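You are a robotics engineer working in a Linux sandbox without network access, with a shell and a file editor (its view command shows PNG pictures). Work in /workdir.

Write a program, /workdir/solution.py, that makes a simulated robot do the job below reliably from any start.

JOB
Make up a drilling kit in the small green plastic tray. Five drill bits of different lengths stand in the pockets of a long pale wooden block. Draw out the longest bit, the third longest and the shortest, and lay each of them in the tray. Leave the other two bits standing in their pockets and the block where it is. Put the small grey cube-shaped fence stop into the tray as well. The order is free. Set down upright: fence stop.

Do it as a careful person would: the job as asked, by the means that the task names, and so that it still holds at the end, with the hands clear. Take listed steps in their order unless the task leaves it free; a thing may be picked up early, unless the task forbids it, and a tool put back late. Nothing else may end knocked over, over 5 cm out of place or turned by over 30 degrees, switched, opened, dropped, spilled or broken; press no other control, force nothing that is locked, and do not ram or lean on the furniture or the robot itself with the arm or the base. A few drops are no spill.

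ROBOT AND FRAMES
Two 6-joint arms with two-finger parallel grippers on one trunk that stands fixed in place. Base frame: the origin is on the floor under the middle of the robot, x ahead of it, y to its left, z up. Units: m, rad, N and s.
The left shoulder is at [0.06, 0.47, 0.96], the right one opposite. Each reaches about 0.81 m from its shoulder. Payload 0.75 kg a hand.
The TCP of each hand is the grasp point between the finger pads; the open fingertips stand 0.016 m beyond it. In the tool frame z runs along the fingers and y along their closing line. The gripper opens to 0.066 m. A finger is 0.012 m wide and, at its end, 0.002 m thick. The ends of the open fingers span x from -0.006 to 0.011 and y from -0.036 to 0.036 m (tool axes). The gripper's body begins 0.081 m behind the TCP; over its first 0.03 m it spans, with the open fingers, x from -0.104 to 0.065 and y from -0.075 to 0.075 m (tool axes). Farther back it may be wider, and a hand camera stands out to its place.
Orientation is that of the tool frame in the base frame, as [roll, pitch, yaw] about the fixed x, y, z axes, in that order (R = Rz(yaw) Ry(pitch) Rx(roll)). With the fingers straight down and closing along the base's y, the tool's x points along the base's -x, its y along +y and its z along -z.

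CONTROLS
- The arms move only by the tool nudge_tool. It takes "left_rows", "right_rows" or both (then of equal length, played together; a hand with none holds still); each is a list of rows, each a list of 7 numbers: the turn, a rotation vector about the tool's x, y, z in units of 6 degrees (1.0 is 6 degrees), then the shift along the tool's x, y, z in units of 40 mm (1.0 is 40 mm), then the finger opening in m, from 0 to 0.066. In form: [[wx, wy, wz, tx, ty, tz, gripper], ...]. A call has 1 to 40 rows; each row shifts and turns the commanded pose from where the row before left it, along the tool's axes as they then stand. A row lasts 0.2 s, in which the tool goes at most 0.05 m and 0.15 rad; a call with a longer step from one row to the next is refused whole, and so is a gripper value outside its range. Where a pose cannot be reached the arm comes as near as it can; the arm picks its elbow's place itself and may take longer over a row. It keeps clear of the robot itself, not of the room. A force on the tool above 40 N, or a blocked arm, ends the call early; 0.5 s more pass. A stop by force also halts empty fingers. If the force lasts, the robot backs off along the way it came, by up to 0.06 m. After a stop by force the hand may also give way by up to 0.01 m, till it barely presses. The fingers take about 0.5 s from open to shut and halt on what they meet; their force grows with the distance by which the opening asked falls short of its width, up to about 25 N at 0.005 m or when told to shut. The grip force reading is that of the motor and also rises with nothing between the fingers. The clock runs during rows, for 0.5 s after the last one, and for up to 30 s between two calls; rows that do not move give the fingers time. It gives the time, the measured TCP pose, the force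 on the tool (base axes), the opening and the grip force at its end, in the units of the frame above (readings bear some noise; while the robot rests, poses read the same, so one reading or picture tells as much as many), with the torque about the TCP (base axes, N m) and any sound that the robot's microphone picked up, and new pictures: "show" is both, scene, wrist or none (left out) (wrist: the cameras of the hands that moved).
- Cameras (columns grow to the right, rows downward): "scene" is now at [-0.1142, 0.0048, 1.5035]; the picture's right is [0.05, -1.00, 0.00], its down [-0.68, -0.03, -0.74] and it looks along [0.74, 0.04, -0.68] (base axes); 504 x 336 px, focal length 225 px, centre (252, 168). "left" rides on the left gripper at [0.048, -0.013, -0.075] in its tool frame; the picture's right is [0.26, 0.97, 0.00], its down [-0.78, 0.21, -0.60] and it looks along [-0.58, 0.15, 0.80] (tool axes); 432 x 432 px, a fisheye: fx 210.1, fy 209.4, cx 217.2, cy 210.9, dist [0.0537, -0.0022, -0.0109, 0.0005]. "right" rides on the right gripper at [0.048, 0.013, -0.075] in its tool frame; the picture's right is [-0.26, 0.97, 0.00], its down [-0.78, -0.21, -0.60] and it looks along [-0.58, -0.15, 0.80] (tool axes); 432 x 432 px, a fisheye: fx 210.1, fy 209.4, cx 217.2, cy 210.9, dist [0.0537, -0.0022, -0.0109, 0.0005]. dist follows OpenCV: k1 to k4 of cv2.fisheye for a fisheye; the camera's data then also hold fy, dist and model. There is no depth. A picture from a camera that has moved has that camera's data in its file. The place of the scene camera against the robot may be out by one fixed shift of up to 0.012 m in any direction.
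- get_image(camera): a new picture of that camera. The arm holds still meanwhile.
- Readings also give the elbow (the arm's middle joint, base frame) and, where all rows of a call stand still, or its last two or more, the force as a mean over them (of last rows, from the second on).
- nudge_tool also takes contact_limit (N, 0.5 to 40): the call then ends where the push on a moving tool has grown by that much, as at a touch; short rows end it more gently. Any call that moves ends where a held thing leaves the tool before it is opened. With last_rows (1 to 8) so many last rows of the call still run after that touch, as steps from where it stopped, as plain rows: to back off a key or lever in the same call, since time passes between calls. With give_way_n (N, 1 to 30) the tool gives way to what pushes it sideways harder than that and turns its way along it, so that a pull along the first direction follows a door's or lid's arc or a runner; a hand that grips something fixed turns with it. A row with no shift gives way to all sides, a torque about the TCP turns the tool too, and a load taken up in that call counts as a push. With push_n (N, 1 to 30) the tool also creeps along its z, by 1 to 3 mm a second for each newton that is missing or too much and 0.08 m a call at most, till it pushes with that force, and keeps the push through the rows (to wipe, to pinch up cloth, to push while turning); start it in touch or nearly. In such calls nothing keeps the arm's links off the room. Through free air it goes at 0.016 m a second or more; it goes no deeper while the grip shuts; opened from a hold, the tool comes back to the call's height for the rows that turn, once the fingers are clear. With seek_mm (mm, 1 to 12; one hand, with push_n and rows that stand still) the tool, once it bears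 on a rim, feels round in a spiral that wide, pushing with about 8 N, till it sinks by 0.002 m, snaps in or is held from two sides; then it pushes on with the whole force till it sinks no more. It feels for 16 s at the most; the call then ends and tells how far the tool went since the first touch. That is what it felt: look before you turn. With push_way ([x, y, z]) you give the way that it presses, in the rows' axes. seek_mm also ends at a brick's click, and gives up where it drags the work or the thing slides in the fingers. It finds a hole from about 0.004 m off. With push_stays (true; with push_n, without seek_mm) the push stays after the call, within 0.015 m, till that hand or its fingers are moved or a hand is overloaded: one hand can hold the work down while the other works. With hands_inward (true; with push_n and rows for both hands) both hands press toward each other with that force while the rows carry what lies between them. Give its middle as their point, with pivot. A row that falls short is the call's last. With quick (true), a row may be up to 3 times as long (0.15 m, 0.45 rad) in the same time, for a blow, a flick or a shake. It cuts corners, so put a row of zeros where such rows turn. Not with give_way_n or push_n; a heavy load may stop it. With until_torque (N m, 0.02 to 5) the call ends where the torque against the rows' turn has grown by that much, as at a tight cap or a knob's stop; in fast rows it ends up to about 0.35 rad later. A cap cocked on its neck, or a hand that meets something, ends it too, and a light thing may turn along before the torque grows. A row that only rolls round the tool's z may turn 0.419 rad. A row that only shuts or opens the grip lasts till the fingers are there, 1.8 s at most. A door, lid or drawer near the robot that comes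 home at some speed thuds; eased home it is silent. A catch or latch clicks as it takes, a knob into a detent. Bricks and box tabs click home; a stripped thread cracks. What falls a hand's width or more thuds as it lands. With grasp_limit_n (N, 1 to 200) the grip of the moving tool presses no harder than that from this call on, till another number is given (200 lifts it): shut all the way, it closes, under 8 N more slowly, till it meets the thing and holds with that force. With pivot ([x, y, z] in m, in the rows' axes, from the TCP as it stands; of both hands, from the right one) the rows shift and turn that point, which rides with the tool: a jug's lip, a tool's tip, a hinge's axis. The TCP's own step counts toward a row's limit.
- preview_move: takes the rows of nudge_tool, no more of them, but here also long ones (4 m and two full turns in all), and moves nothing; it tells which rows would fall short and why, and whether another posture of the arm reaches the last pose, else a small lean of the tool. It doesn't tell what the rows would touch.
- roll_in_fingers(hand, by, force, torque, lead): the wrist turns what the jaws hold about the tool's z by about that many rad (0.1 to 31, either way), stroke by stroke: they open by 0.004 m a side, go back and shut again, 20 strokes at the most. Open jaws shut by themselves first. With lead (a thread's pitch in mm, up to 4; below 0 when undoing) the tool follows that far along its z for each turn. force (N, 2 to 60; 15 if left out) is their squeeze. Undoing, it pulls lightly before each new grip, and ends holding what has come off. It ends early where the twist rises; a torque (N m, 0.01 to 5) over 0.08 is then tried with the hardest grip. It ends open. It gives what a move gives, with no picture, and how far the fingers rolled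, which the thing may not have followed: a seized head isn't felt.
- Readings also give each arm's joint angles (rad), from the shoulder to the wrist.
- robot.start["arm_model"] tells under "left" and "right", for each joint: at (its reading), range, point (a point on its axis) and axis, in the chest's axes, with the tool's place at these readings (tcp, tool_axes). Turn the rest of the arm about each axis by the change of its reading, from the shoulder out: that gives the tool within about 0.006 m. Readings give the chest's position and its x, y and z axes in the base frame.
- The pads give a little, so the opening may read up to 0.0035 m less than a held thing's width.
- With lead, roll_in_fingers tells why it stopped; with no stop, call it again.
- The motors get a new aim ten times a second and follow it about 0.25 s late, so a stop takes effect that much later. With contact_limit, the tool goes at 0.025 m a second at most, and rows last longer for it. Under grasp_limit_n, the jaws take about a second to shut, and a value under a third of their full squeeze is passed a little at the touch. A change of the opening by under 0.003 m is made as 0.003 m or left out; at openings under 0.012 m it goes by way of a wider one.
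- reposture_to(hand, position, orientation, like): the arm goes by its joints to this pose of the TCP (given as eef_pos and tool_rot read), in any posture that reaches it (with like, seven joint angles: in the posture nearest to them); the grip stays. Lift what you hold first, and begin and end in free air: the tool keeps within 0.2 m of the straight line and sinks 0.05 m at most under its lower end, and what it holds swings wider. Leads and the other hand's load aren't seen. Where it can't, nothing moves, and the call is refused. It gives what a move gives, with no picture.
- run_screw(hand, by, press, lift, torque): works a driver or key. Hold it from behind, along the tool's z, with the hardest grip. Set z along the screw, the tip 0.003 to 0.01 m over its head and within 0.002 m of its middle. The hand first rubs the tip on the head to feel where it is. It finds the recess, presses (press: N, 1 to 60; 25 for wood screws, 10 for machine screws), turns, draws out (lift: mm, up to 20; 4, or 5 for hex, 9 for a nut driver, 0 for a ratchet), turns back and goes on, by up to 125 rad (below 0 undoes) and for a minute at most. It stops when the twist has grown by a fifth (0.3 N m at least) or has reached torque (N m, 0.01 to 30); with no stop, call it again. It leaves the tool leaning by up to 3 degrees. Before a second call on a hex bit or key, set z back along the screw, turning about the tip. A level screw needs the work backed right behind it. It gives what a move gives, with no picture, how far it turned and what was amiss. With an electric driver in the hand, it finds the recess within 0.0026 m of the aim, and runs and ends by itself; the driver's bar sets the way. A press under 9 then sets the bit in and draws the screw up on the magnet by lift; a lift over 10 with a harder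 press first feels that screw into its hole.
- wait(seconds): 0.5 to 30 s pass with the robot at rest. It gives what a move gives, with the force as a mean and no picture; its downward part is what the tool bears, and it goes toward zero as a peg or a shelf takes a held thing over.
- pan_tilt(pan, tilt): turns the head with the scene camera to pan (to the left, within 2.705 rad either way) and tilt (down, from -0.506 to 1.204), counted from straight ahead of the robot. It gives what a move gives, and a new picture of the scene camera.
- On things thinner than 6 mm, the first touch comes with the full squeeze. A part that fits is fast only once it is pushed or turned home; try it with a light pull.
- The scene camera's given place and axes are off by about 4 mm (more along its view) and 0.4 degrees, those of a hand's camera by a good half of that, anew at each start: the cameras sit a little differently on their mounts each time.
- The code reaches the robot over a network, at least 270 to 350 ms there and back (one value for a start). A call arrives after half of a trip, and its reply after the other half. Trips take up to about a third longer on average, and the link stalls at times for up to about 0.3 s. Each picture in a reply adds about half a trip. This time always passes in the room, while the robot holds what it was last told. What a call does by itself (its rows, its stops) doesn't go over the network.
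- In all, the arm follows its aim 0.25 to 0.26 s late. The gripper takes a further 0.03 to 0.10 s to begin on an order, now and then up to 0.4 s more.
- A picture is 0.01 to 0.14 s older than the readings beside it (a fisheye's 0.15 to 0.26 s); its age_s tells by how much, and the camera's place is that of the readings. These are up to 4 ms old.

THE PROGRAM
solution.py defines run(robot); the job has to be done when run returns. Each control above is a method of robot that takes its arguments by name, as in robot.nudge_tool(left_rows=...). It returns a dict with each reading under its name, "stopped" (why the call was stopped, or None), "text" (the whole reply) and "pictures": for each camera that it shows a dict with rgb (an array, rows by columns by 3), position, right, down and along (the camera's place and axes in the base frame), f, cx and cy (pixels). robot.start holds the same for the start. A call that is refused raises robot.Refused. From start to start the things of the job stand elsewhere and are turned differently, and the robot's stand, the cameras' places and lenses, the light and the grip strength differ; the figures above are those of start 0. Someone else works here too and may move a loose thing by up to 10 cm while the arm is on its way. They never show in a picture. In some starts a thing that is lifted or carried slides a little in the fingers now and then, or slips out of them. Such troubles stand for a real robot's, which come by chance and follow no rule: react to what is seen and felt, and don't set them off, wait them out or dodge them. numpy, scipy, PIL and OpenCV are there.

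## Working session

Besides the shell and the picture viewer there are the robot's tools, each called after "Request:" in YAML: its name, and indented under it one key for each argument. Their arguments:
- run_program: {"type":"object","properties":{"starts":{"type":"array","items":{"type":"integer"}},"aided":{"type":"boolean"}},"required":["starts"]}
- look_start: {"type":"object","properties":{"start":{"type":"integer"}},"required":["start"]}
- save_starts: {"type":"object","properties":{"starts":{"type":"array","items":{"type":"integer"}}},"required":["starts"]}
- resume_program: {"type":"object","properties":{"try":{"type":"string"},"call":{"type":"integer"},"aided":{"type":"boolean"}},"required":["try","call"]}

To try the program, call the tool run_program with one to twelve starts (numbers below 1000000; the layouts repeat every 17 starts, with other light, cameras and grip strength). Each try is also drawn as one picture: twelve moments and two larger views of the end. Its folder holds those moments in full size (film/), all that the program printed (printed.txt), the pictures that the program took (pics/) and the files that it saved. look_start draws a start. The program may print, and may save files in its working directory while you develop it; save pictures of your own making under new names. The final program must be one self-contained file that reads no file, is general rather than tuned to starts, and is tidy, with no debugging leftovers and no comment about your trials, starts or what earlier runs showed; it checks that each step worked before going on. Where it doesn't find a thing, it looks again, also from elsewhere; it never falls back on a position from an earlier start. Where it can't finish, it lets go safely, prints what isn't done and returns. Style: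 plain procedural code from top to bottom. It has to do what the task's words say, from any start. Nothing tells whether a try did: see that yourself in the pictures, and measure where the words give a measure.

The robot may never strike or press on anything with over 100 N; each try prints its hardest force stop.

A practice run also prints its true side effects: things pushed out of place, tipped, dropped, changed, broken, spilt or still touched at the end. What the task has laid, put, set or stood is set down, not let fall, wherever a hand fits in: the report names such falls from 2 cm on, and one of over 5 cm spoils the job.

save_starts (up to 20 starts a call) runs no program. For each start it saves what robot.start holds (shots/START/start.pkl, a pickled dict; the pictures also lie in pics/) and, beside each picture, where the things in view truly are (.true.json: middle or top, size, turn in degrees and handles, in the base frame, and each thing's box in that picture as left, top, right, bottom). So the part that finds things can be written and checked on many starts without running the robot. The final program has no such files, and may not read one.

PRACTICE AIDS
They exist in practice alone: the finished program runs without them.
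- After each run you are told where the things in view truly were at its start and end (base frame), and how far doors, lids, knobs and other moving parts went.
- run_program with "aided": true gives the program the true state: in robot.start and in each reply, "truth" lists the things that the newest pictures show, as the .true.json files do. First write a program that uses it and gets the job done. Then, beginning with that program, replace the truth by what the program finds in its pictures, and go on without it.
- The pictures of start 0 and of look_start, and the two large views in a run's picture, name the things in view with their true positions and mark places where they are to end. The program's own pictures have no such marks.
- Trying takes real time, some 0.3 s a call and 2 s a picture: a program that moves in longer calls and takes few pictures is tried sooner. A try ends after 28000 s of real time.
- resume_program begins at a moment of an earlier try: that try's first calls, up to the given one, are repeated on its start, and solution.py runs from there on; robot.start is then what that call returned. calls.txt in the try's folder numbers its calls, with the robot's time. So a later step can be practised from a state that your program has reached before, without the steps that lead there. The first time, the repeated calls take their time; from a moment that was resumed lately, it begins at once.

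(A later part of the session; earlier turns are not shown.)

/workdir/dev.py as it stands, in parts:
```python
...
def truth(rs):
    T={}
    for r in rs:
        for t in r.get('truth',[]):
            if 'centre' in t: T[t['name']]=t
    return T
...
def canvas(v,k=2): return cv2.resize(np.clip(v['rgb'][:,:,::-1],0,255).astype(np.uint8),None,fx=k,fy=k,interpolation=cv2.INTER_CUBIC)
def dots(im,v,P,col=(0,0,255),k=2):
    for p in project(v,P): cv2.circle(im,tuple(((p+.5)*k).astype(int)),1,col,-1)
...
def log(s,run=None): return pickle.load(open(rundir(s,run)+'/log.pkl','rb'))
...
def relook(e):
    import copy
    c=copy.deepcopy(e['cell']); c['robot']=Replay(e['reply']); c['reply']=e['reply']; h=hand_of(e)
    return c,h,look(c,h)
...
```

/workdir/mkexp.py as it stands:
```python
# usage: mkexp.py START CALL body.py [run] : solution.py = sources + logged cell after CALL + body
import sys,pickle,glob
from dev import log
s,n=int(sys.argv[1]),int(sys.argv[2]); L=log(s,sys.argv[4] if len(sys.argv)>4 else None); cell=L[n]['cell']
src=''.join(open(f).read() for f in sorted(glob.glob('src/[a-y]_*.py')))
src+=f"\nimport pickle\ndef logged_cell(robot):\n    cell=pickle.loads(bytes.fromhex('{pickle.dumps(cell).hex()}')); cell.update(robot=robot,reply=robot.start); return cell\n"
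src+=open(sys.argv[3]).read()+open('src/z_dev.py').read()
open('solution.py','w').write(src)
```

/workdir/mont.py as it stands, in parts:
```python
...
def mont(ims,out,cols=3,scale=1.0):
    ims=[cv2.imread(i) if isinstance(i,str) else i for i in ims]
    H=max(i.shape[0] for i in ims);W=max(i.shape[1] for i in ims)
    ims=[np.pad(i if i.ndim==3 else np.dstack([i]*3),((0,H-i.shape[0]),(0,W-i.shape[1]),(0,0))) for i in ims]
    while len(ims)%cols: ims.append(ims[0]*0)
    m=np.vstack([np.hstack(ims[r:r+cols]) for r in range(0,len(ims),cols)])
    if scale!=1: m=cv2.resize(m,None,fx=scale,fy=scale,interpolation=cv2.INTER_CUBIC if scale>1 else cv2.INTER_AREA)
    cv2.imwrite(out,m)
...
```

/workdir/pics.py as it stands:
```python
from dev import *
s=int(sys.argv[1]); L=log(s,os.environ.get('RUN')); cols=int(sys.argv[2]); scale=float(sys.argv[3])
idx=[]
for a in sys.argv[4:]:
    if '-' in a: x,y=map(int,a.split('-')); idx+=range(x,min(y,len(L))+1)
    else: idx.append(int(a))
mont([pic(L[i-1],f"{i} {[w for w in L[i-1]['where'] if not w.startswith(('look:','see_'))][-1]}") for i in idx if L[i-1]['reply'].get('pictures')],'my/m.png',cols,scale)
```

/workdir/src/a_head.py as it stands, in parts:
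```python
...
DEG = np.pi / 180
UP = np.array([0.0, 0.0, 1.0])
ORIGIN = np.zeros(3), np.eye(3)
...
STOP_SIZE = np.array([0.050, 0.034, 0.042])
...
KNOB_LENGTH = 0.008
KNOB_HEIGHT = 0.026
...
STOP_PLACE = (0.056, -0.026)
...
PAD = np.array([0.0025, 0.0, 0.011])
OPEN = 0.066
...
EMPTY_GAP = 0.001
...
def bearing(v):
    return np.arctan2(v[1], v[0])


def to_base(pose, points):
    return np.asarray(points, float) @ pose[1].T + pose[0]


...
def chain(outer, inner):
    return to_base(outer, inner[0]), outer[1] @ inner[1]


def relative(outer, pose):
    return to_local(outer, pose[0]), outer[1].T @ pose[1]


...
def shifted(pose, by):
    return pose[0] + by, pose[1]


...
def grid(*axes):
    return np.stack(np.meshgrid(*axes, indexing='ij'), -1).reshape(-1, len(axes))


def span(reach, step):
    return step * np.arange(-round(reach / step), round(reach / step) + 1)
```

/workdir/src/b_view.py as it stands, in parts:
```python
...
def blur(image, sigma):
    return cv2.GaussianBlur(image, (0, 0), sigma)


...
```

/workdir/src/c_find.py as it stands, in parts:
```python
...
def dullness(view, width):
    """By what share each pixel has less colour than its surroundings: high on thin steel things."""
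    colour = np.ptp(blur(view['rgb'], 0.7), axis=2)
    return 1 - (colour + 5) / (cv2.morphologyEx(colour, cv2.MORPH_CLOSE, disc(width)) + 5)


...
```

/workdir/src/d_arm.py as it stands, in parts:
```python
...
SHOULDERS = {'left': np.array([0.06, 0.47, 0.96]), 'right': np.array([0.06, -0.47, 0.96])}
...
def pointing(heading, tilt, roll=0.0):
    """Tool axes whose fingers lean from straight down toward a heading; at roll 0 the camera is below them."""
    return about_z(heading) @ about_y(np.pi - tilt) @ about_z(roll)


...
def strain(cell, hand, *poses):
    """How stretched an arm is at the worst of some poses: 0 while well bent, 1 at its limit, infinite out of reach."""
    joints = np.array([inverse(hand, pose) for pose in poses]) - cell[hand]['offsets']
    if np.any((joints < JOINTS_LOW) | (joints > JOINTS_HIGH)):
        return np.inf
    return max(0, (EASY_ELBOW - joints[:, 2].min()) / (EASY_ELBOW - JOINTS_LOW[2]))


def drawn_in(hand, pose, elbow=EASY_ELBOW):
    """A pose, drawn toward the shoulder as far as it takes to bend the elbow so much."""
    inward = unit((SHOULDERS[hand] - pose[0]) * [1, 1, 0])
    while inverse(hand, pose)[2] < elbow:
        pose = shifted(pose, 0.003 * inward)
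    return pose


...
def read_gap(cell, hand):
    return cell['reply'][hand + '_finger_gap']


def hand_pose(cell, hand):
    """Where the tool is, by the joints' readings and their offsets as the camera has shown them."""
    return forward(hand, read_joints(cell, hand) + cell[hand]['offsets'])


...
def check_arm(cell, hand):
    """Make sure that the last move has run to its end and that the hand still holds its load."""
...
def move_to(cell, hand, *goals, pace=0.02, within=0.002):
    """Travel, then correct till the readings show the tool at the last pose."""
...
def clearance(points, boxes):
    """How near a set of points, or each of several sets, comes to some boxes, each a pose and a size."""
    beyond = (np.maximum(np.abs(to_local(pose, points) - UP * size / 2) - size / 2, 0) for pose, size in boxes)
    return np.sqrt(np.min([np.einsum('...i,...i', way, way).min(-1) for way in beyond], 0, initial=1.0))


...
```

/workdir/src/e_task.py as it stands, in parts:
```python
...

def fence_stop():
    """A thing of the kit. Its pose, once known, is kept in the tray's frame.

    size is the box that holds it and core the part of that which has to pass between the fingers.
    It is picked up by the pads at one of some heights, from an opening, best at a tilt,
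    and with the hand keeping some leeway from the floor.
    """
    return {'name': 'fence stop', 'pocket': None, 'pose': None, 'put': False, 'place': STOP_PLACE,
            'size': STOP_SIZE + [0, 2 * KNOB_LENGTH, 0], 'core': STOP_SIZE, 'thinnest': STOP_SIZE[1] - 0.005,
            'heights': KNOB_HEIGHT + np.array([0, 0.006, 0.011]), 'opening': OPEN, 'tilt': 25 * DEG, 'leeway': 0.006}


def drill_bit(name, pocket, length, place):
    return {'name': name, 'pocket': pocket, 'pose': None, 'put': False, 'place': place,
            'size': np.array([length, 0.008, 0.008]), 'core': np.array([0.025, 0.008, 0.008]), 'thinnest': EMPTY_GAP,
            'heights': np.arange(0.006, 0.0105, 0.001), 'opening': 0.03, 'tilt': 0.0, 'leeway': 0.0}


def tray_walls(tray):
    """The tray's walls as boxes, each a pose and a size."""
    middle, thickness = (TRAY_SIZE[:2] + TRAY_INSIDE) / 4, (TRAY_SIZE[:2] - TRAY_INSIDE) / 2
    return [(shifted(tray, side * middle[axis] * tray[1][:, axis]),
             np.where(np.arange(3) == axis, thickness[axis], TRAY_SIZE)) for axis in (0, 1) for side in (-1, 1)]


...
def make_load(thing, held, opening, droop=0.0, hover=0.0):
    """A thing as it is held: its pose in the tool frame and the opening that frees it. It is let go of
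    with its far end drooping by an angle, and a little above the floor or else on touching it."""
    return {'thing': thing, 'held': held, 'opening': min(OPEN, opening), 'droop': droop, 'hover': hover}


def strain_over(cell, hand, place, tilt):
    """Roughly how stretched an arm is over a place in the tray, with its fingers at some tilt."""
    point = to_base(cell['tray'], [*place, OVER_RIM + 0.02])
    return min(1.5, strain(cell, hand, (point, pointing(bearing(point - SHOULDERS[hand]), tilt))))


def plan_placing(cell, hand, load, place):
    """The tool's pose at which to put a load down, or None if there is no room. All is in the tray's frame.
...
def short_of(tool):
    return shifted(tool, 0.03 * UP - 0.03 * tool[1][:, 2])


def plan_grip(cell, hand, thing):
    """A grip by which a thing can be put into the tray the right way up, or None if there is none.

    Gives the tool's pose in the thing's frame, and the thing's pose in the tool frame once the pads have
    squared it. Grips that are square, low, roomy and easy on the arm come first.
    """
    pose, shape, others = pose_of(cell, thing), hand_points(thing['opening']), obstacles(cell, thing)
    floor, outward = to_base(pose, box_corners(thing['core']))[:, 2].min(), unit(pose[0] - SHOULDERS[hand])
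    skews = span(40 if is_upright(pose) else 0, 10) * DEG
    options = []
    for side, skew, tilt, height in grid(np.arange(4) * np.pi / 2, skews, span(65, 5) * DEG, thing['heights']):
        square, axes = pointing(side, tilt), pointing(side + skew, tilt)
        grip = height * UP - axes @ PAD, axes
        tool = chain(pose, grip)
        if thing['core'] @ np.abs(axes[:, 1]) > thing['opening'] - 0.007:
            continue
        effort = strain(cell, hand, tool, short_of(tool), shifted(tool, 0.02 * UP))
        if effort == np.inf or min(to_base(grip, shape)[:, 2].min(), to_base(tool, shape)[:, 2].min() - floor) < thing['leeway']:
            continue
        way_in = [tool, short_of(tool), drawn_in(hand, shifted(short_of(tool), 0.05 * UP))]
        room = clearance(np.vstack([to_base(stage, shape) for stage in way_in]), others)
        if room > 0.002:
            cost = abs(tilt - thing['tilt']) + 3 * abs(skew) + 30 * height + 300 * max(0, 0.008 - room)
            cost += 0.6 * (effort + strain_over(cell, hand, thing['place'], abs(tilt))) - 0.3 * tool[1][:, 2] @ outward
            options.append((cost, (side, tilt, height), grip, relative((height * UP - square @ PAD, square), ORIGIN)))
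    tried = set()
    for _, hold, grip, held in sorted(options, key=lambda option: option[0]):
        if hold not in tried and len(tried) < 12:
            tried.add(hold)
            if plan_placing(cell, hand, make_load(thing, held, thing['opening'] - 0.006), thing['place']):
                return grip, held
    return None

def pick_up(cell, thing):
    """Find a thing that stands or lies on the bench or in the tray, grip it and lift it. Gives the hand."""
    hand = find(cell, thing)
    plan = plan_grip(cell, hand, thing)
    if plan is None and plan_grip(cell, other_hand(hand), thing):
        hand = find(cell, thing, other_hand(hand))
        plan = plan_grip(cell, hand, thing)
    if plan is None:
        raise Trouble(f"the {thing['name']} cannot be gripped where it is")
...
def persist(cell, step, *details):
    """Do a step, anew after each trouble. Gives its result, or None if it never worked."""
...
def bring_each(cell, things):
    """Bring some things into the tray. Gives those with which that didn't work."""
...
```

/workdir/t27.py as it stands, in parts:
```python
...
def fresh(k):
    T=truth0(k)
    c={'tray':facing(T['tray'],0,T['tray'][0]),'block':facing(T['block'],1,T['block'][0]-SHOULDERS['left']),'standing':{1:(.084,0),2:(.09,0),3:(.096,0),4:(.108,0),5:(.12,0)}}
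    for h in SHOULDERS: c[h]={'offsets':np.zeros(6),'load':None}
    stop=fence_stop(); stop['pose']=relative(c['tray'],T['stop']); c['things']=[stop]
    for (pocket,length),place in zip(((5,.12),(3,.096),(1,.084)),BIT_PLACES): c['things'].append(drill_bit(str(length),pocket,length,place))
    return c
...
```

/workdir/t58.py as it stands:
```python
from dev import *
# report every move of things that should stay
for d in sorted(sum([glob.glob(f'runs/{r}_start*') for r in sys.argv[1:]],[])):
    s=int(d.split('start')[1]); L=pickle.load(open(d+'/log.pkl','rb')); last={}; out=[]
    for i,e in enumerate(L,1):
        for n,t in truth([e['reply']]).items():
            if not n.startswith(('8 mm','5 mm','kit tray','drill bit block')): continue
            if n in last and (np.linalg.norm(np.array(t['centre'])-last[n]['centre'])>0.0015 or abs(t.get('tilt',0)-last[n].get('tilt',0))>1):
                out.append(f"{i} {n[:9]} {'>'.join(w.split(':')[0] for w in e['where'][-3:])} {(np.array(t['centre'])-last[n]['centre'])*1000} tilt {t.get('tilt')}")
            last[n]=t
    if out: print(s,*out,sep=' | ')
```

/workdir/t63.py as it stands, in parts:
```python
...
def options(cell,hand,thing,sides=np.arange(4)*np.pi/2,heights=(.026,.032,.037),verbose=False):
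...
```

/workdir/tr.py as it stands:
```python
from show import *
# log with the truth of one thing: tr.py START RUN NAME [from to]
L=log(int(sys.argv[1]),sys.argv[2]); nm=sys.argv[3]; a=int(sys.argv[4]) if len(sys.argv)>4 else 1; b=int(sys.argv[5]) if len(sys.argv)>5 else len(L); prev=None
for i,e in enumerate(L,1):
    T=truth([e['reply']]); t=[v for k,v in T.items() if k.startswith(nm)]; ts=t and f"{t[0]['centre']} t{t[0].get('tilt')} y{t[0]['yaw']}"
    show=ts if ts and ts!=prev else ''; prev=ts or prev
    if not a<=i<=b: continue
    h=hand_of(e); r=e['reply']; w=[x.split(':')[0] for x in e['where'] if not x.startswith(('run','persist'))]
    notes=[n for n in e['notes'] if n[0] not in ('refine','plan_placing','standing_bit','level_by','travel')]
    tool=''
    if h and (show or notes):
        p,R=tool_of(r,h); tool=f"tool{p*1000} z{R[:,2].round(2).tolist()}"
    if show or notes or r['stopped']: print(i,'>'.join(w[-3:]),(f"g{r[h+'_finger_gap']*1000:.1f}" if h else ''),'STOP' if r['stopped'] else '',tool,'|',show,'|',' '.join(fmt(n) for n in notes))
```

```bash
cd /workdir && python3 - <<'EOF'
s=open('src/e_task.py').read()
old=s[s.index("def fence_stop():"):s.index("def tray_walls")]
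new='''def fence_stop():
    """A thing of the kit. Its pose, once known, is kept in the tray's frame.

    size is the box that holds it and core the part of that which has to pass between the fingers.
    Each of holds is a heading of the fingers and a height of the pads; across its knob, the stop is held on the knob.
    It is picked up from an opening, best at a tilt, and with the hand keeping some leeway from the floor.
    """
    holds = [*grid([0, np.pi], [KNOB_HEIGHT]), *grid([-np.pi / 2, np.pi / 2], [0.026, 0.032, 0.037])]
    return {'name': 'fence stop', 'pocket': None, 'pose': None, 'put': False, 'place': STOP_PLACE,
            'size': STOP_SIZE + [0, 2 * KNOB_LENGTH, 0], 'core': STOP_SIZE, 'thinnest': STOP_SIZE[1] - 0.005,
            'holds': holds, 'opening': OPEN, 'tilt': 25 * DEG, 'leeway': 0.006}


def drill_bit(name, pocket, length, place):
    return {'name': name, 'pocket': pocket, 'pose': None, 'put': False, 'place': place,
            'size': np.array([length, 0.008, 0.008]), 'core': np.array([0.025, 0.008, 0.008]), 'thinnest': EMPTY_GAP,
            'holds': grid([0, np.pi], np.linspace(0.006, 0.01, 5)), 'opening': 0.03, 'tilt': 0.0, 'leeway': 0.0}


'''
s=s.replace(old,new)
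s=s.replace("for side, skew, tilt, height in grid(np.arange(4) * np.pi / 2, skews, span(65, 5) * DEG, thing['heights']):","for (side, height), skew, tilt in itertools.product(thing['holds'], skews, span(65, 5) * DEG):")
s=s.replace("+ 3 * abs(skew) +","+ 20 * skew ** 2 +")
open('src/e_task.py','w').write(s)
EOF
cat > t64.py <<'EOF'
from t63 import *
from t27 import fresh
for s in (135,152):
    L=log(s,'015'); c0=L[19]['cell']; c=fresh(s); c['tray']=c0['tray']; th=c['things'][0]; th['pose']=relative(c['tray'],c0['stop']); c['right']['offsets']=c0['right']['offsets']
    print(th['pose'][0]*1000,bearing(th['pose'][1][:,0])/DEG)
    g,held=plan_grip(c,'right',th); print('chosen',to_base(g,PAD)[2],np.arccos(-g[1][2,2])/DEG,bearing(g[1][:,2])/DEG)
    print([tuple(map(float,o[:-1])) for o in options(c,'right',th) if abs(o[1])<=10 and o[7]>0.5][:30])
EOF
python3 t64.py
```

```text
[139.7  59.7   1.8] -1.7384716693151747
chosen 0.037 35.00000000000002 90.0
[(90.0, -10.0, 25.0, 0.032, 0.89, 24.0, 24.0, 5.1), (90.0, -10.0, 25.0, 0.037, 0.95, 29.0, 29.0, 5.1), (90.0, -10.0, 30.0, 0.032, 0.31, 24.0, 24.0, 5.0), (90.0, -10.0, 30.0, 0.037, 0.35, 29.0, 29.0, 5.3), (90.0, -10.0, 35.0, 0.032, 0.0, 24.0, 24.0, 4.2), (90.0, -10.0, 35.0, 0.037, 0.0, 29.0, 29.0, 5.4), (90.0, -10.0, 40.0, 0.032, 0.0, 24.0, 24.0, 3.4), (90.0, -10.0, 40.0, 0.037, 0.0, 29.0, 29.0, 5.6), (90.0, -10.0, 45.0, 0.032, 0.0, 24.0, 24.0, 2.5), (90.0, -10.0, 45.0, 0.037, 0.0, 29.0, 29.0, 5.7), (90.0, -10.0, 50.0, 0.032, 0.0, 24.0, 24.0, 1.7), (90.0, -10.0, 50.0, 0.037, 0.0, 29.0, 29.0, 5.9), (90.0, -10.0, 55.0, 0.037, 0.0, 29.0, 29.0, 3.6), (90.0, 0.0, 30.0, 0.032, 0.41, 24.0, 24.0, 4.7), (90.0, 0.0, 30.0, 0.037, 0.45, 29.0, 29.0, 4.7), (90.0, 0.0, 35.0, 0.032, 0.0, 24.0, 24.0, 4.1), (90.0, 0.0, 35.0, 0.037, 0.02, 29.0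, 29.0, 4.7), (90.0, 0.0, 40.0, 0.032, 0.0, 24.0, 24.0, 3.2), (90.0, 0.0, 40.0, 0.037, 0.0, 29.0, 29.0, 4.8), (90.0, 0.0, 45.0, 0.032, 0.0, 24.0, 24.0, 2.4), (90.0, 0.0, 45.0, 0.037, 0.0, 29.0, 29.0, 4.8), (90.0, 0.0, 50.0, 0.032, 0.0, 24.0, 24.0, 1.6), (90.0, 0.0, 50.0, 0.037, 0.0, 29.0, 29.0, 4.8), (90.0, 0.0, 55.0, 0.032, 0.0, 24.0, 24.0, 0.8), (90.0, 0.0, 55.0, 0.037, 0.0, 29.0, 29.0, 4.9), (90.0, 0.0, 60.0, 0.037, 0.0, 24.0, 24.0, 5.0), (90.0, 0.0, 65.0, 0.037, 0.0, 15.0, 15.0, 4.3), (90.0, 10.0, 30.0, 0.026, 0.58, 18.0, 18.0, 1.4), (90.0, 10.0, 30.0, 0.032, 0.63, 24.0, 24.0, 4.2), (90.0, 10.0, 30.0, 0.037, 0.67, 29.0, 29.0, 5.2)]
[139.8  58.2   3.4] -1.9334318029435849
chosen 0.037 35.00000000000002 90.0
[(90.0, -10.0, 25.0, 0.026, 0.78, 18.0, 18.0, 1.7), (90.0, -10.0, 25.0, 0.032, 0.84, 24.0, 24.0, 5.3), (90.0, -10.0, 25.0, 0.037, 0.89, 29.0, 29.0, 6.0), (90.0, -10.0, 30.0, 0.026, 0.24, 18.0, 18.0, 0.8), (90.0, -10.0, 30.0, 0.032, 0.28, 24.0, 24.0, 5.4), (90.0, -10.0, 30.0, 0.037, 0.31, 29.0, 29.0, 6.1), (90.0, -10.0, 35.0, 0.032, 0.0, 24.0, 24.0, 5.6), (90.0, -10.0, 35.0, 0.037, 0.0, 29.0, 29.0, 6.2), (90.0, -10.0, 40.0, 0.032, 0.0, 24.0, 24.0, 5.2), (90.0, -10.0, 40.0, 0.037, 0.0, 29.0, 29.0, 6.3), (90.0, -10.0, 45.0, 0.032, 0.0, 24.0, 24.0, 4.4), (90.0, -10.0, 45.0, 0.037, 0.0, 29.0, 29.0, 6.5), (90.0, -10.0, 50.0, 0.032, 0.0, 24.0, 24.0, 3.5), (90.0, -10.0, 50.0, 0.037, 0.0, 29.0, 29.0, 6.7), (90.0, -10.0, 55.0, 0.037, 0.0, 29.0, 29.0, 3.8), (90.0, 0.0, 25.0, 0.026, 0.9, 18.0, 18.0, 1.4), (90.0, 0.0, 25.0, 0.032, 0.97, 24.0, 24.0, 4.8), (90.0, 0.0, 30.0, 0.026, 0.34, 18.0, 18.0, 0.6), (90.0, 0.0, 30.0, 0.032, 0.38, 24.0, 24.0, 4.9), (90.0, 0.0, 30.0, 0.037, 0.41, 29.0, 29.0, 5.5), (90.0, 0.0, 35.0, 0.032, 0.0, 24.0, 24.0, 4.9), (90.0, 0.0, 35.0, 0.037, 0.0, 29.0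, 29.0, 5.5), (90.0, 0.0, 40.0, 0.032, 0.0, 24.0, 24.0, 4.9), (90.0, 0.0, 40.0, 0.037, 0.0, 29.0, 29.0, 5.5), (90.0, 0.0, 45.0, 0.032, 0.0, 24.0, 24.0, 4.1), (90.0, 0.0, 45.0, 0.037, 0.0, 29.0, 29.0, 5.6), (90.0, 0.0, 50.0, 0.032, 0.0, 24.0, 24.0, 3.3), (90.0, 0.0, 50.0, 0.037, 0.0, 29.0, 29.0, 5.7), (90.0, 0.0, 55.0, 0.032, 0.0, 24.0, 24.0, 2.5), (90.0, 0.0, 55.0, 0.037, 0.0, 29.0, 29.0, 5.8)]
```

```bash
cd /workdir && python3 - <<'EOF'
from dev import *
for s,run,a,b in ((102,'007',23,27),(150,'015',25,28)):
    L=log(s,run)
    for i in range(a,b+1):
        e=L[i-1]; r=e['reply']; t=truth([r]).get('fence stop')
        print(s,i,r['time'],len(e['args'].get('right_rows',[])),r['right_eef_pos'],r['right_finger_gap'],r['stopped'],t and (t['centre'],t['yaw']))
EOF
cat > x_drop.py <<'EOF'

def run(robot):
    cell = logged_cell(robot)
    hand = [h for h in SHOULDERS if cell[h]['load']][0]
    thing = cell[hand]['load']['thing']
    cell['reply'] = robot.nudge_tool(**{hand + '_rows': [[0, 0, 0, 0, 0, 0, min(0.066, read_gap(cell, hand) + 0.014)]] * 5})
    cell['reply'] = robot.nudge_tool(**{hand + '_rows': [[0, 0, 0, 0, 0, 0, 0.0]] * 3})
    persist(cell, lambda cell: print(read_gap(cell, hand)) or check_arm(cell, hand))
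    print([t['name'] for t in bring_each(cell, [thing])])
    persist(cell, park_both)
EOF
python3 mkexp.py 150 75 x_drop.py 016
```

```text
102 23 44.9 3 [0.7058, -0.1915, 0.89] 0.041 None ([0.708, -0.196, 0.884], 57.0)
102 24 47.1 7 [0.7054, -0.1914, 0.9327] 0.041 None ([0.707, -0.195, 0.927], 58.0)
102 25 50.7 27 [0.6123, -0.1748, 0.9476] 0.0 stopped in row 7 (right hand): the held thing left the tool; the commanded pose is now the measured one ([0.666, -0.171, 0.884], 60.0)
102 26 54.0 12 [0.6134, -0.1776, 1.0623] 0.0 None ([0.666, -0.171, 0.884], 60.0)
102 27 55.8 0 [0.3763, -0.1557, 1.0423] 0.0 None ([0.666, -0.171, 0.884], 60.0)
150 25 50.1 3 [0.6177, -0.1994, 0.8946] 0.0493 None ([0.614, -0.201, 0.884], -55.0)
150 26 52.6 8 [0.6147, -0.201, 0.9381] 0.0 stopped in row 7 (right hand): the held thing left the tool; the commanded pose is now the measured one ([0.612, -0.2, 0.884], -54.0)
150 27 56.7 16 [0.5646, -0.2262, 1.0605] 0.0 None ([0.612, -0.2, 0.884], -54.0)
150 28 58.2 0 [0.5504, -0.2337, 1.033] 0.0 None ([0.612, -0.2, 0.884], -54.0)
```

Request:
resume_program:
  try: "016_start150"
  call: 75
  aided: true

```text
start 150: the program ran to its end; ended at 184 s after 16 calls; force stops 0; side effects: drill bit was dropped, not set down; 10 mm drill bit was let fall 11 cm into its place; picture: runs/019_start150/film.png
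truly, at the start (base frame, m): 10 mm drill bit middle [0.573, 0.05, 0.924], turned -135.0 degrees; kit tray top [0.495, -0.099, 0.866], turned -45.0 degrees; fence stop middle [0.614, -0.201, 0.884], turned -55.0 degrees; kit tray middle [0.495, -0.099, 0.877], turned -45.0 degrees; 8 mm drill bit middle [0.594, 0.071, 0.918], turned -135.0 degrees; drill bit block middle [0.615, 0.092, 0.872], turned -135.0 degrees
truly, at the end (base frame, m): 10 mm drill bit middle [0.585, -0.062, 0.866], turned 26.0 degrees; kit tray top [0.495, -0.099, 0.866], turned -45.0 degrees; 6 mm drill bit middle [0.615, 0.092, 0.912], turned -135.0 degrees; 4 mm drill bit middle [0.658, 0.134, 0.906], turned -135.0 degrees; fence stop middle [0.513, -0.15, 0.887], turned -70.0 degrees; 8 mm drill bit middle [0.594, 0.071, 0.918], turned -135.0 degrees; drill bit block middle [0.615, 0.092, 0.872], turned -135.0 degrees; 5 mm drill bit middle [0.636, 0.113, 0.909], turned -135.0 degrees; kit tray middle [0.495, -0.099, 0.877], turned -45.0 degrees; cutting mat middle [0.837, -0.182, 0.861], turned -132.0 degrees
0.0
Trouble: the longest bit has slipped out of the fingers.
0.0
Traceback (most recent call last):
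  File "solution.py", line 1549, in run
    _run(_Robot(robot))
    ~~~~^^^^^^^^^^^^^^^
  File "solution.py", line 1503, in run
    print([t['name'] for t in bring_each(cell, [thing])])
                              ~~~~~~~~~~^^^^^^^^^^^^^^^
  File "solution.py", line 1457, in bring_each
    if busy or not persist(cell, bring, thing):
                   ~~~~~~~^^^^^^^^^^^^^^^^^^^^
  File "solution.py", line 1446, in persist
    return step(cell, *details)
  File "solution.py", line 1419, in bring
    put_in_tray(cell, loaded_hand(cell) or take(cell, thing))
                                           ~~~~^^^^^^^^^^^^^
  File "solution.py", line 1413, in take
    return pick_up(cell, thing)
  File "solution.py", line 1294, in pick_up
    plan = plan_grip(cell, hand, thing)
  File "solution.py", line 1536, in wrapped
    out = inner(*a, **k)
  File "solution.py", line 1267, in plan_grip
    for (side, height), skew, tilt in itertools.product(thing['holds'], skews, span(65, 5) * DEG):
                                                        ~~~~~^^^^^^^^^
KeyError: 'holds'
calls 16 pictures 3
```

```bash
cd /workdir && python3 - <<'EOF'
s=open('mkexp.py').read()
s=s.replace("src=''.join","""from dev import fence_stop,drill_bit
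for t in cell['things']:
    n=fence_stop() if t['pocket'] is None else drill_bit(t['name'],t['pocket'],t['size'][0],t['place'])
    t.update({k:v for k,v in n.items() if k not in ('pose','put')})
src=''.join""",1)
open('mkexp.py','w').write(s)
EOF
python3 tr.py 150 019 "10 mm" | cut -c1-300; RUN=019 python3 pics.py 150 3 1 1-20
```

```text
1  g22.7  tool[ 555.1    2.2 1004.1] z[0.53, -0.52, -0.67] | [0.585, -0.062, 0.866] t88 y26.0 | 
7 take>find_block>look g65.7  tool[ 553.7  145.5 1071.6] z[0.53, -0.51, -0.68] |  | fit_block[612.8  87.6 861.3]-134,[ 0.1 -0.4]
11 find_tray>look_at>look g65.7  tool[ 436.   -25.6 1001.5] z[0.36, -0.46, -0.81] |  | fit_tray[ 494.5 -107.3  860.3]-44,[-0.6  1.1]
16 find_bit>look_at>look g65.7  tool[506.3  47.5 991.8] z[0.38, -0.35, -0.86] |  | lying[577.9 -60.8 865.7]120 mark 0.75
```

View /workdir/my/m.png

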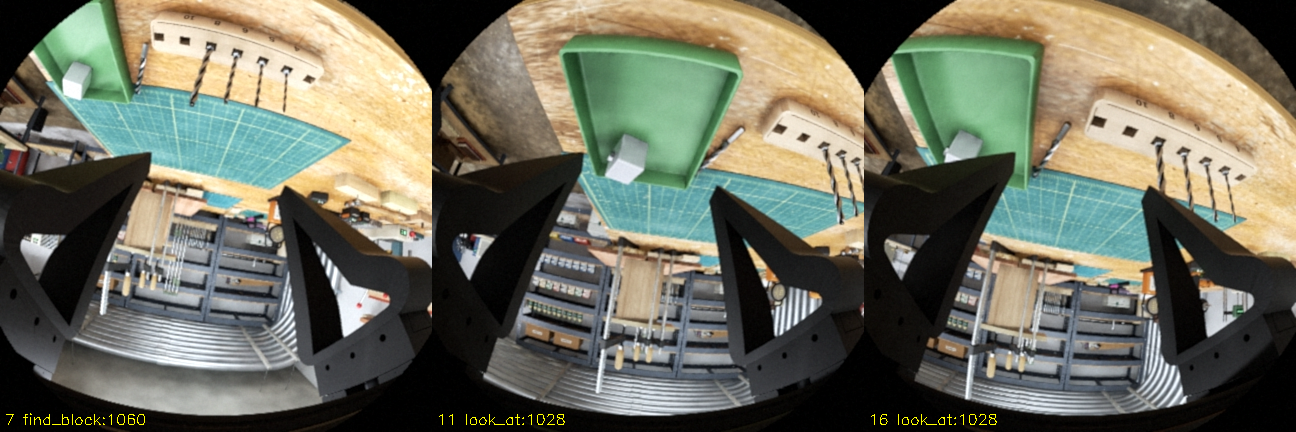

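```bash
cd /workdir && python3 mkexp.py 150 75 x_drop.py 016
```

```text
(no output)
```

Request:
resume_program:
  try: "016_start150"
  call: 75
  aided: true

```text
start 150: the program ran to its end; ended at 353 s after 88 calls; force stops 0; side effects: drill bit was dropped, not set down; 10 mm drill bit was let fall 11 cm into its place; picture: runs/020_start150/film.png
truly, at the start (base frame, m): 10 mm drill bit middle [0.573, 0.05, 0.924], turned -135.0 degrees; kit tray top [0.495, -0.099, 0.866], turned -45.0 degrees; fence stop middle [0.614, -0.201, 0.884], turned -55.0 degrees; kit tray middle [0.495, -0.099, 0.877], turned -45.0 degrees; 8 mm drill bit middle [0.594, 0.071, 0.918], turned -135.0 degrees; drill bit block middle [0.615, 0.092, 0.872], turned -135.0 degrees
truly, at the end (base frame, m): 10 mm drill bit middle [0.585, -0.062, 0.866], turned 26.0 degrees; kit tray top [0.495, -0.099, 0.866], turned -45.0 degrees; 6 mm drill bit middle [0.615, 0.092, 0.912], turned -135.0 degrees; 4 mm drill bit middle [0.658, 0.134, 0.906], turned -135.0 degrees; fence stop middle [0.513, -0.15, 0.887], turned -70.0 degrees
0.0
Trouble: the longest bit has slipped out of the fingers.
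0.0
Trouble: the longest bit cannot be gripped where it is.
Trouble: the longest bit cannot be gripped where it is.
Trouble: the longest bit cannot be gripped where it is.
Trouble: the longest bit cannot be gripped where it is.
Trouble: the longest bit cannot be gripped where it is.
Trouble: the longest bit cannot be gripped where it is.
['longest bit']
calls 88 pictures 18
```

```bash
cd /workdir && python3 tr.py 150 020 "10 mm" | cut -c1-300; RUN=020 python3 pics.py 150 4 0.75 16-120; python3 t58.py 020
```

```text
1  g22.7  tool[ 555.1    2.2 1004.1] z[0.53, -0.52, -0.67] | [0.585, -0.062, 0.866] t88 y26.0 | 
7 take>find_block>look g65.7  tool[ 554.2  147.2 1072.7] z[0.54, -0.51, -0.67] |  | fit_block[612.2  89.  860.2]-134,[ 0.  -0.4]
11 find_tray>look_at>look g65.7  tool[ 436.5  -25.  1000.1] z[0.36, -0.45, -0.82] |  | fit_tray[ 494.4 -106.6  859.7]-44,[-0.4  0.9]
16 find_bit>look_at>look g65.7  tool[505.9  48.4 989.2] z[0.38, -0.35, -0.86] |  | lying[579.7 -62.1 865.7]120 mark 0.75 plan_grip None plan_grip None
21 take>find_block>look g65.7  tool[ 559.9  143.3 1071.5] z[0.55, -0.5, -0.67] |  | fit_block[609.6  88.5 863.6]-134,[ 0.2 -0.5]
25 find_tray>look_at>look g65.7  tool[ 436.9  -26.2 1001.4] z[0.36, -0.46, -0.81] |  | fit_tray[ 491.2 -106.3  858. ]-44,[-0.2  0.7]
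30 find_bit>look_at>look g65.7  tool[516.2   5.5 972.6] z[0.47, -0.46, -0.76] |  | lying[576.3 -61.9 865.7]123 mark 0.68 plan_grip None plan_grip None
35 take>find_block>look g65.7  tool[ 558.7  143.6 1070.6] z[0.54, -0.5, -0.67] |  | fit_block[607.6  88.1 863.1]-135,[ 0.3 -0.7]
39 find_tray>look_at>look g65.7  tool[434.  -27.3 999.7] z[0.36, -0.46, -0.81] |  | fit_tray[ 490.8 -106.9  859.8]-44,[-0.2  0.9]
44 find_bit>look_at>look g65.7  tool[513.7   5.7 977. ] z[0.47, -0.47, -0.75] |  | lying[575.6 -62.1 865.7]120 mark 0.70 plan_grip None plan_grip None
49 take>find_block>look g65.7  tool[ 556.9  143.2 1071.3] z[0.54, -0.5, -0.67] |  | fit_block[607.4  87.8 862.6]-135,[ 0.4 -0.6]
53 find_tray>look_at>look g65.7  tool[ 435.4  -27.2 1001.5] z[0.37, -0.46, -0.81] |  | fit_tray[ 489.7 -106.7  858.1]-45,[-0.2  0.5]
58 find_bit>look_at>look g65.7  tool[514.    5.8 975.1] z[0.47, -0.46, -0.75] |  | lying[575.2 -61.8 865.7]123 mark 0.67 plan_grip None plan_grip None
63 take>find_block>look g65.7  tool[ 557.7  143.4 1071.7] z[0.54, -0.51, -0.67] |  | fit_block[607.2  87.  862.2]-135,[ 0.3 -0.4]
67 find_tray>look_at>look g65.7  tool[435.5 -27.6 998.8] z[0.37, -0.45, -0.81] |  | fit_tray[ 489.6 -106.6  859.9]-45,[-0.2  0.4]
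72 find_bit>look_at>look g65.7  tool[ 506.1   14.7 1017.5] z[0.43, -0.41, -0.8] |  | lying[575.1 -64.8 865.8]120 mark 0.73 plan_grip None plan_grip None
77 take>find_block>look g65.7  tool[ 556.8  144.5 1071.3] z[0.54, -0.5, -0.67] |  | fit_block[606.5  86.6 863.1]-135,[ 0.3 -0.4]
81 find_tray>look_at>look g65.7  tool[435.2 -26.6 999.9] z[0.37, -0.46, -0.81] |  | fit_tray[ 489.1 -106.4  858.3]-45,[-0.2  0.5]
86 find_bit>look_at>look g65.7  tool[514.1   4.5 975.2] z[0.47, -0.46, -0.75] |  | lying[573.3 -63.3 865.7]120 mark 0.71 plan_grip None plan_grip None
```

```bash
cd /workdir && python3 - <<'EOF'
s=open('src/e_task.py').read()
s=s.replace("""    Each of holds is a heading of the fingers and a height of the pads; across its knob, the stop is held on the knob.
""","""    Each of holds is a heading of the fingers and the x and z of the pads; across its knob, the stop is held on the knob.
""")
s=s.replace("holds = [*grid([0, np.pi], [KNOB_HEIGHT]), *grid([-np.pi / 2, np.pi / 2], [0.026, 0.032, 0.037])]","holds = [*grid([0, np.pi], [0], [KNOB_HEIGHT]), *grid([-np.pi / 2, np.pi / 2], [0], [0.026, 0.032, 0.037])]")
s=s.replace("""'holds': grid([0, np.pi], np.linspace(0.006, 0.01, 5)), 'opening': 0.03, 'tilt': 0.0, 'leeway': 0.0}""","""'holds': grid([0, np.pi], span(0.03, 0.015), [0.006, 0.0075, 0.009]), 'opening': 0.022, 'tilt': 0.0,
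            'leeway': 0.0}""")
old=s[s.index("    for (side, height), skew, tilt in"):s.index("def pick_up")]
new='''    for (side, x, z), skew, tilt in itertools.product(thing['holds'], skews, span(65, 5) * DEG):
        grip, square = [([x, 0, z] - axes @ PAD, axes) for axes in (pointing(side + skew, tilt), pointing(side, tilt))]
        if thing['core'] @ np.abs(grip[1][:, 1]) > thing['opening'] - 0.007:
            continue
        tool = chain(pose, grip)
        if min(to_base(grip, shape)[:, 2].min(), to_base(tool, shape)[:, 2].min() - floor) < thing['leeway']:
            continue
        way_in = [tool, short_of(tool), drawn_in(hand, shifted(short_of(tool), 0.05 * UP))]
        room = clearance(np.vstack([to_base(stage, shape) for stage in way_in]), others)
        effort = strain(cell, hand, *way_in[:2], shifted(tool, 0.02 * UP))
        if room > 0.002 and effort < np.inf:
            cost = abs(tilt - thing['tilt']) + 20 * skew ** 2 + 30 * (abs(x) + z) + 300 * max(0, 0.008 - room)
            cost += 0.6 * (effort + strain_over(cell, hand, thing['place'], abs(tilt))) - 0.3 * tool[1][:, 2] @ outward
            options.append((cost, (side, x, z, tilt), grip, relative(square, ORIGIN)))
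    tried = set()
    for _, hold, grip, held in sorted(options, key=lambda option: option[0]):
        if hold not in tried and len(tried) < 12:
            tried.add(hold)
            if plan_placing(cell, hand, make_load(thing, held, thing['opening'] - 0.006), thing['place']):
                return grip, held
    return None


'''
s=s.replace(old,new)
s=s.replace('''        way_in = [tool, short_of(tool), drawn_in(hand, shifted(short_of(tool), 0.05 * UP))]
        room = clearance(np.vstack([to_base(stage, shape) for stage in way_in]), others)
        effort = strain(cell, hand, *way_in[:2], shifted(tool, 0.02 * UP))
        if room > 0.002 and effort < np.inf:
''','''        effort = strain(cell, hand, tool, short_of(tool), shifted(tool, 0.02 * UP))
        if effort == np.inf:
            continue
        way_in = [tool, short_of(tool), drawn_in(hand, shifted(short_of(tool), 0.05 * UP))]
        room = clearance(np.vstack([to_base(stage, shape) for stage in way_in]), others)
        if room > 0.002:
''')
open('src/e_task.py','w').write(s)
EOF
cat > t65.py <<'EOF'
from dev import *
import copy
def renew(c):
    for t in c['things']:
        n=fence_stop() if t['pocket'] is None else drill_bit(t['name'],t['pocket'],t['size'][0],t['place'])
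        t.update({k:v for k,v in n.items() if k not in ('pose','put')})
    return c
if __name__=='__main__':
  L=log(150,'020'); c=renew(copy.deepcopy(L[16]['cell'])); th=c['things'][1]; print(th['pose'][0]*1000,bearing(th['pose'][1][:,0])/DEG)
  for h in ('left','right'):
    t=time.time(); p=plan_grip(c,h,th); print(h,time.time()-t,p and (to_base(p[0],PAD)*1000,np.arccos(-p[0][1][2,2])/DEG,bearing(p[0][1][:,2])/DEG,p[0][1][:,1]))
EOF
python3 t65.py
```

```text
[34.  90.7  0.9] 164.34186047581707
left 0.6196227073669434 None
right 0.5682010650634766 None
```

```bash
cd /workdir && python3 - <<'EOF'
s=open('src/e_task.py').read()
s=s.replace("""    Each of holds is a heading of the fingers and the x and z of the pads; across its knob, the stop is held on the knob.
""","""    Each of holds is a heading of the fingers and a height of the pads; across its knob, the stop is held on the knob.
""")
s=s.replace("holds = [*grid([0, np.pi], [0], [KNOB_HEIGHT]), *grid([-np.pi / 2, np.pi / 2], [0], [0.026, 0.032, 0.037])]","holds = [*grid([0, np.pi], [KNOB_HEIGHT]), *grid([-np.pi / 2, np.pi / 2], [0.026, 0.032, 0.037])]")
s=s.replace("""'holds': grid([0, np.pi], span(0.03, 0.015), [0.006, 0.0075, 0.009]), 'opening': 0.022, 'tilt': 0.0,
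            'leeway': 0.0}""","""'holds': grid([0, np.pi], np.linspace(0.006, 0.01, 5)), 'opening': 0.024, 'tilt': 0.0, 'leeway': 0.0}""")
s=s.replace("for (side, x, z), skew, tilt in","for (side, height), skew, tilt in")
s=s.replace("""        grip, square = [([x, 0, z] - axes @ PAD, axes) for axes in (pointing(side + skew, tilt), pointing(side, tilt))]
""","""        grip, square = [(height * UP - axes @ PAD, axes) for axes in (pointing(side + skew, tilt), pointing(side, tilt))]
""")
s=s.replace("30 * (abs(x) + z)","30 * height").replace("(side, x, z, tilt)","(side, height, tilt)")
open('src/e_task.py','w').write(s)
EOF
cat > x_drop2.py <<'EOF'

def run(robot):
    cell = logged_cell(robot)
    hand = [h for h in SHOULDERS if cell[h]['load']][0]
    thing = cell[hand]['load']['thing']
    tool = hand_pose(cell, hand)
    move_to(cell, hand, shifted(tool, cell['block'][1] @ [0.10, -0.09, 0.0]), within=0.01)
    cell['reply'] = robot.nudge_tool(**{hand + '_rows': [[0, 0, 0, 0, 0, 0, min(0.066, read_gap(cell, hand) + 0.014)]] * 5})
    cell['reply'] = robot.nudge_tool(**{hand + '_rows': [[0, 0, 0, 0, 0, 0, 0.0]] * 3})
    persist(cell, lambda cell: print(read_gap(cell, hand)) or check_arm(cell, hand))
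    print([t['name'] for t in bring_each(cell, [thing])])
    persist(cell, park_both)
EOF
python3 - <<'EOF'
import sys; sys.path.insert(0,'/workdir')
from dev import *
L=log(150,'016'); c=L[137]['cell']; print(c['block'],relative(c['block'],(hand_pose({**c,'reply':L[136]['reply']},'left'))))
EOF
python3 mkexp.py 150 137 x_drop.py 016
```

```text
(array([0.6, 0.1, 0.9]), array([[-0.7,  0.7, -0. ],
       [-0.7, -0.7,  0. ],
       [ 0. ,  0. ,  1. ]])) (array([-0.1, -0. ,  0.1]), array([[ 0. , -1. ,  0. ],
       [-0.7, -0. ,  0.8],
       [-0.8, -0. , -0.7]]))
```

Request:
resume_program:
  try: "016_start150"
  call: 137
  aided: true

```text
start 150: the program ran to its end; ended at 561 s after 115 calls; force stops 0; side effects: drill bit on the floor; drill bit was dropped, not set down; picture: runs/021_start150/film.png
truly, at the start (base frame, m): 10 mm drill bit middle [0.573, 0.05, 0.924], turned -135.0 degrees; kit tray top [0.495, -0.099, 0.866], turned -45.0 degrees; fence stop middle [0.614, -0.201, 0.884], turned -55.0 degrees; kit tray middle [0.495, -0.099, 0.877], turned -45.0 degrees; 8 mm drill bit middle [0.594, 0.071, 0.918], turned -135.0 degrees; drill bit block middle [0.615, 0.092, 0.872], turned -135.0 degrees
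truly, at the end (base frame, m): 10 mm drill bit middle [0.505, -0.063, 0.87], turned 49.0 degrees; kit tray top [0.495, -0.099, 0.866], turned -45.0 degrees; 6 mm drill bit middle [0.479, -0.072, 0.869], turned 50.0 degrees; fence stop middle [0.513, -0.15, 0.887], turned -70.0 degrees
0.0004
Trouble: the shortest bit has slipped out of the fingers.
0.0004
Trouble: the shortest bit cannot be gripped where it is.
Trouble: the shortest bit cannot be gripped where it is.
Trouble: the shortest bit cannot be gripped where it is.
Trouble: the shortest bit cannot be gripped where it is.
Trouble: the shortest bit cannot be gripped where it is.
Trouble: the shortest bit cannot be gripped where it is.
['shortest bit']
calls 115 pictures 23
```

```bash
cd /workdir && python3 tr.py 150 021 "4 mm" | cut -c1-300; RUN=021 python3 pics.py 150 4 0.75 1-120; python3 t58.py 021
```

```text
1  g16.6  tool[649.  136.5 953.2] z[0.54, -0.52, -0.66] | [0.652, 0.139, 0.906] t10 y-135.0 | 
2  g0.4  tool[648.8 136.6 954. ] z[0.54, -0.52, -0.66] | [0.652, 0.139, 0.906] t10 y-136.0 | 
3 rise>move_to>travel g0.4  tool[ 631.9  146.6 1061.6] z[0.55, -0.51, -0.66] | [0.636, 0.15, 1.014] t10 y-136.0 | 
4 find_block>go_over>swing_to g0.2  tool[ 561.2  145.1 1042.8] z[0.5, -0.48, -0.72] | [0.561, 0.151, 0.995] t5 y-146.0 | 
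5 find_block>go_over>travel g0.2  tool[ 555.1  147.4 1071.6] z[0.53, -0.5, -0.68] | [0.557, 0.152, 1.024] t8 y-146.0 | 
6 take>find_block>set_gap g66.1  tool[ 554.9  147.4 1072. ] z[0.53, -0.5, -0.68] | [0.548, 0.136, 0.865] t69 y20.0 | 
7 take>find_block>look g66.1  tool[ 554.8  147.4 1072.4] z[0.53, -0.5, -0.68] |  | fit_block[610.4  82.2 862.5]-135,[ 0.3 -0.1]
11 find_tray>look_at>look g66.1  tool[ 434.8  -23.  1001.4] z[0.37, -0.44, -0.82] |  | fit_tray[ 489.1 -113.1  859. ]-46,[-0.3  1.4]
16 find_bit>look_at>look g66.1  tool[597.3 161.5 992. ] z[0.47, -0.24, -0.85] |  | lying[759.9  79.8 865.5]45 mark 0.59 plan_grip None plan_grip None
21 take>find_block>look g66.1  tool[ 560.5  141.7 1071.3] z[0.54, -0.51, -0.67] |  | fit_block[606.2  85.9 862.3]-136,[ 0.1 -0.6]
25 find_tray>look_at>look g66.1  tool[ 435.6  -28.6 1001.2] z[0.37, -0.45, -0.81] |  | fit_tray[ 486.4 -110.5  858.6]-46,[-0.3  0.7]
30 find_bit>look_at>look g66.1  tool[ 622.2  161.6 1020.9] z[0.64, -0.33, -0.7] |  | lying[680.5  -9.7 865.7]48 mark 0.82 plan_grip None plan_grip None
35 take>find_block>look g66.1  tool[ 556.1  144.6 1070.4] z[0.53, -0.51, -0.67] |  | fit_block[604.9  84.9 864. ]-136,[ 0.3 -0.7]
39 find_tray>look_at>look g66.1  tool[ 434.7  -27.7 1001. ] z[0.37, -0.45, -0.81] |  | fit_tray[ 485.  -110.3  858.1]-46,[-0.1  0.6]
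44 find_bit>look_at>look g66.1  tool[ 570.3   82.1 1036.8] z[0.54, -0.38, -0.75] |  | lying[650.  -42.2 865.7]45 mark 0.66 plan_grip None plan_grip None
49 take>find_block>look g66.1  tool[ 557.5  145.  1071. ] z[0.53, -0.51, -0.68] |  | fit_block[604.9  85.1 863.1]-137,[ 0.4 -0.7]
53 find_tray>look_at>look g66.1  tool[ 434.3  -27.8 1002.7] z[0.38, -0.45, -0.81] |  | fit_tray[ 484.3 -111.9  858.9]-46,[-0.1  0.8]
58 find_bit>look_at>look g66.1  tool[ 548.3   54.9 1043.1] z[0.53, -0.41, -0.74] |  | lying[602.9 -90.8 865.7]51 mark 0.64 plan_grip None plan_grip
63 find_tray>look_at>look g66.1  tool[ 405.3 -178.1  995.6] z[0.42, 0.34, -0.84] |  | fit_tray[505.7 -90.9 860.6]-47,[0.2 0.3]
68 find_bit>look_at>look g66.1  tool[ 560.7 -124.2  983.8] z[0.38, 0.25, -0.89] |  | lying[697.1  -0.9 866.1]45 mark 0.51 plan_grip None
74 find_tray>look_at>look g66.1  tool[ 454.5  -15.2 1001.8] z[0.4, -0.45, -0.8] |  | fit_tray[ 482.  -108.8  859.6]-47,[0.  0.5]
79 take>find_block>look g66.1  tool[ 559.6  144.1 1069.7] z[0.54, -0.5, -0.68] |  | fit_block[603.5  84.6 865.2]-138,[ 0.1 -0.8]
83 find_tray>look_at>look g66.1  tool[ 431.5  -27.7 1001.2] z[0.38, -0.45, -0.81] |  | fit_tray[ 481.9 -110.   856.6]-47,[-0.1  0.2]
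88 find_bit>look_at>look g66.1  tool[ 565.4   76.9 1038.5] z[0.54, -0.38, -0.75] |  | lying[649.1 -42.7 865.7]45 mark 0.63 plan_grip None plan_grip None
93 take>find_block>look g66.1  tool[ 558.3  145.8 1070.1] z[0.52, -0.51, -0.68] |  | fit_block[604.   82.8 865.8]-137,[ 0.2 -0.8]
97 find_tray>look_at>look g66.1  tool[ 434.5  -28.  1002.5] z[0.38, -0.45, -0.81] |  | fit_tray[ 481.7 -112.1  857.1]-47,[0.2 0.7]
102 find_bit>look_at>look g66.1  tool[ 547.3   55.7 1041.1] z[0.53, -0.41, -0.74] |  | lying[599.6 -91.4 865.6]51 mark 0.63 plan_grip None plan_grip
108 find_tray>look_at>look g66.1  tool[ 402.8 -180.7  996. ] z[0.42, 0.34, -0.84] |  | fit_tray[506.9 -90.2 860.6]-47,[0.1 0.1]
113 find_bit>look_at>look g66.1  tool[ 560.1 -122.1  985.6] z[0.38, 0.25, -0.89] |  | lying[669.4 -30.3 866. ]45 mark 0.51 plan_grip None
```

```bash
cd /workdir && cat > t66.py <<'EOF'
from t65 import *
def dull2(view,width):
    rgb=blur(view['rgb'],0.7); around=cv2.medianBlur(rgb.astype(np.uint8),width).astype(np.float32)
    return 1-(np.ptp(rgb,axis=2)+5)/(np.ptp(around,axis=2)+5)
if __name__=='__main__':
  ims=[]
  for s,run,i in ((150,'021',16),(150,'021',30),(150,'020',30),(150,'016',156)):
    L=log(s,run); c,h,v=relook(L[i-1]); im=canvas(v,1)
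    for n in L[i-1]['notes']:
        if n[0]=='fit_lying_bit': dots(im,v,to_base(n[1][0],grid([-.045,0,.045],[0],[0])),k=1)
    ims+=[im]+[cv2.cvtColor((np.clip(d/.6,0,1)*255).astype(np.uint8),cv2.COLOR_GRAY2BGR) for d in (dullness(v,25),dull2(v,45))]
  mont(ims,'my/m.png',6,0.7)
EOF
python3 t66.py
```

```text
(no output)
```

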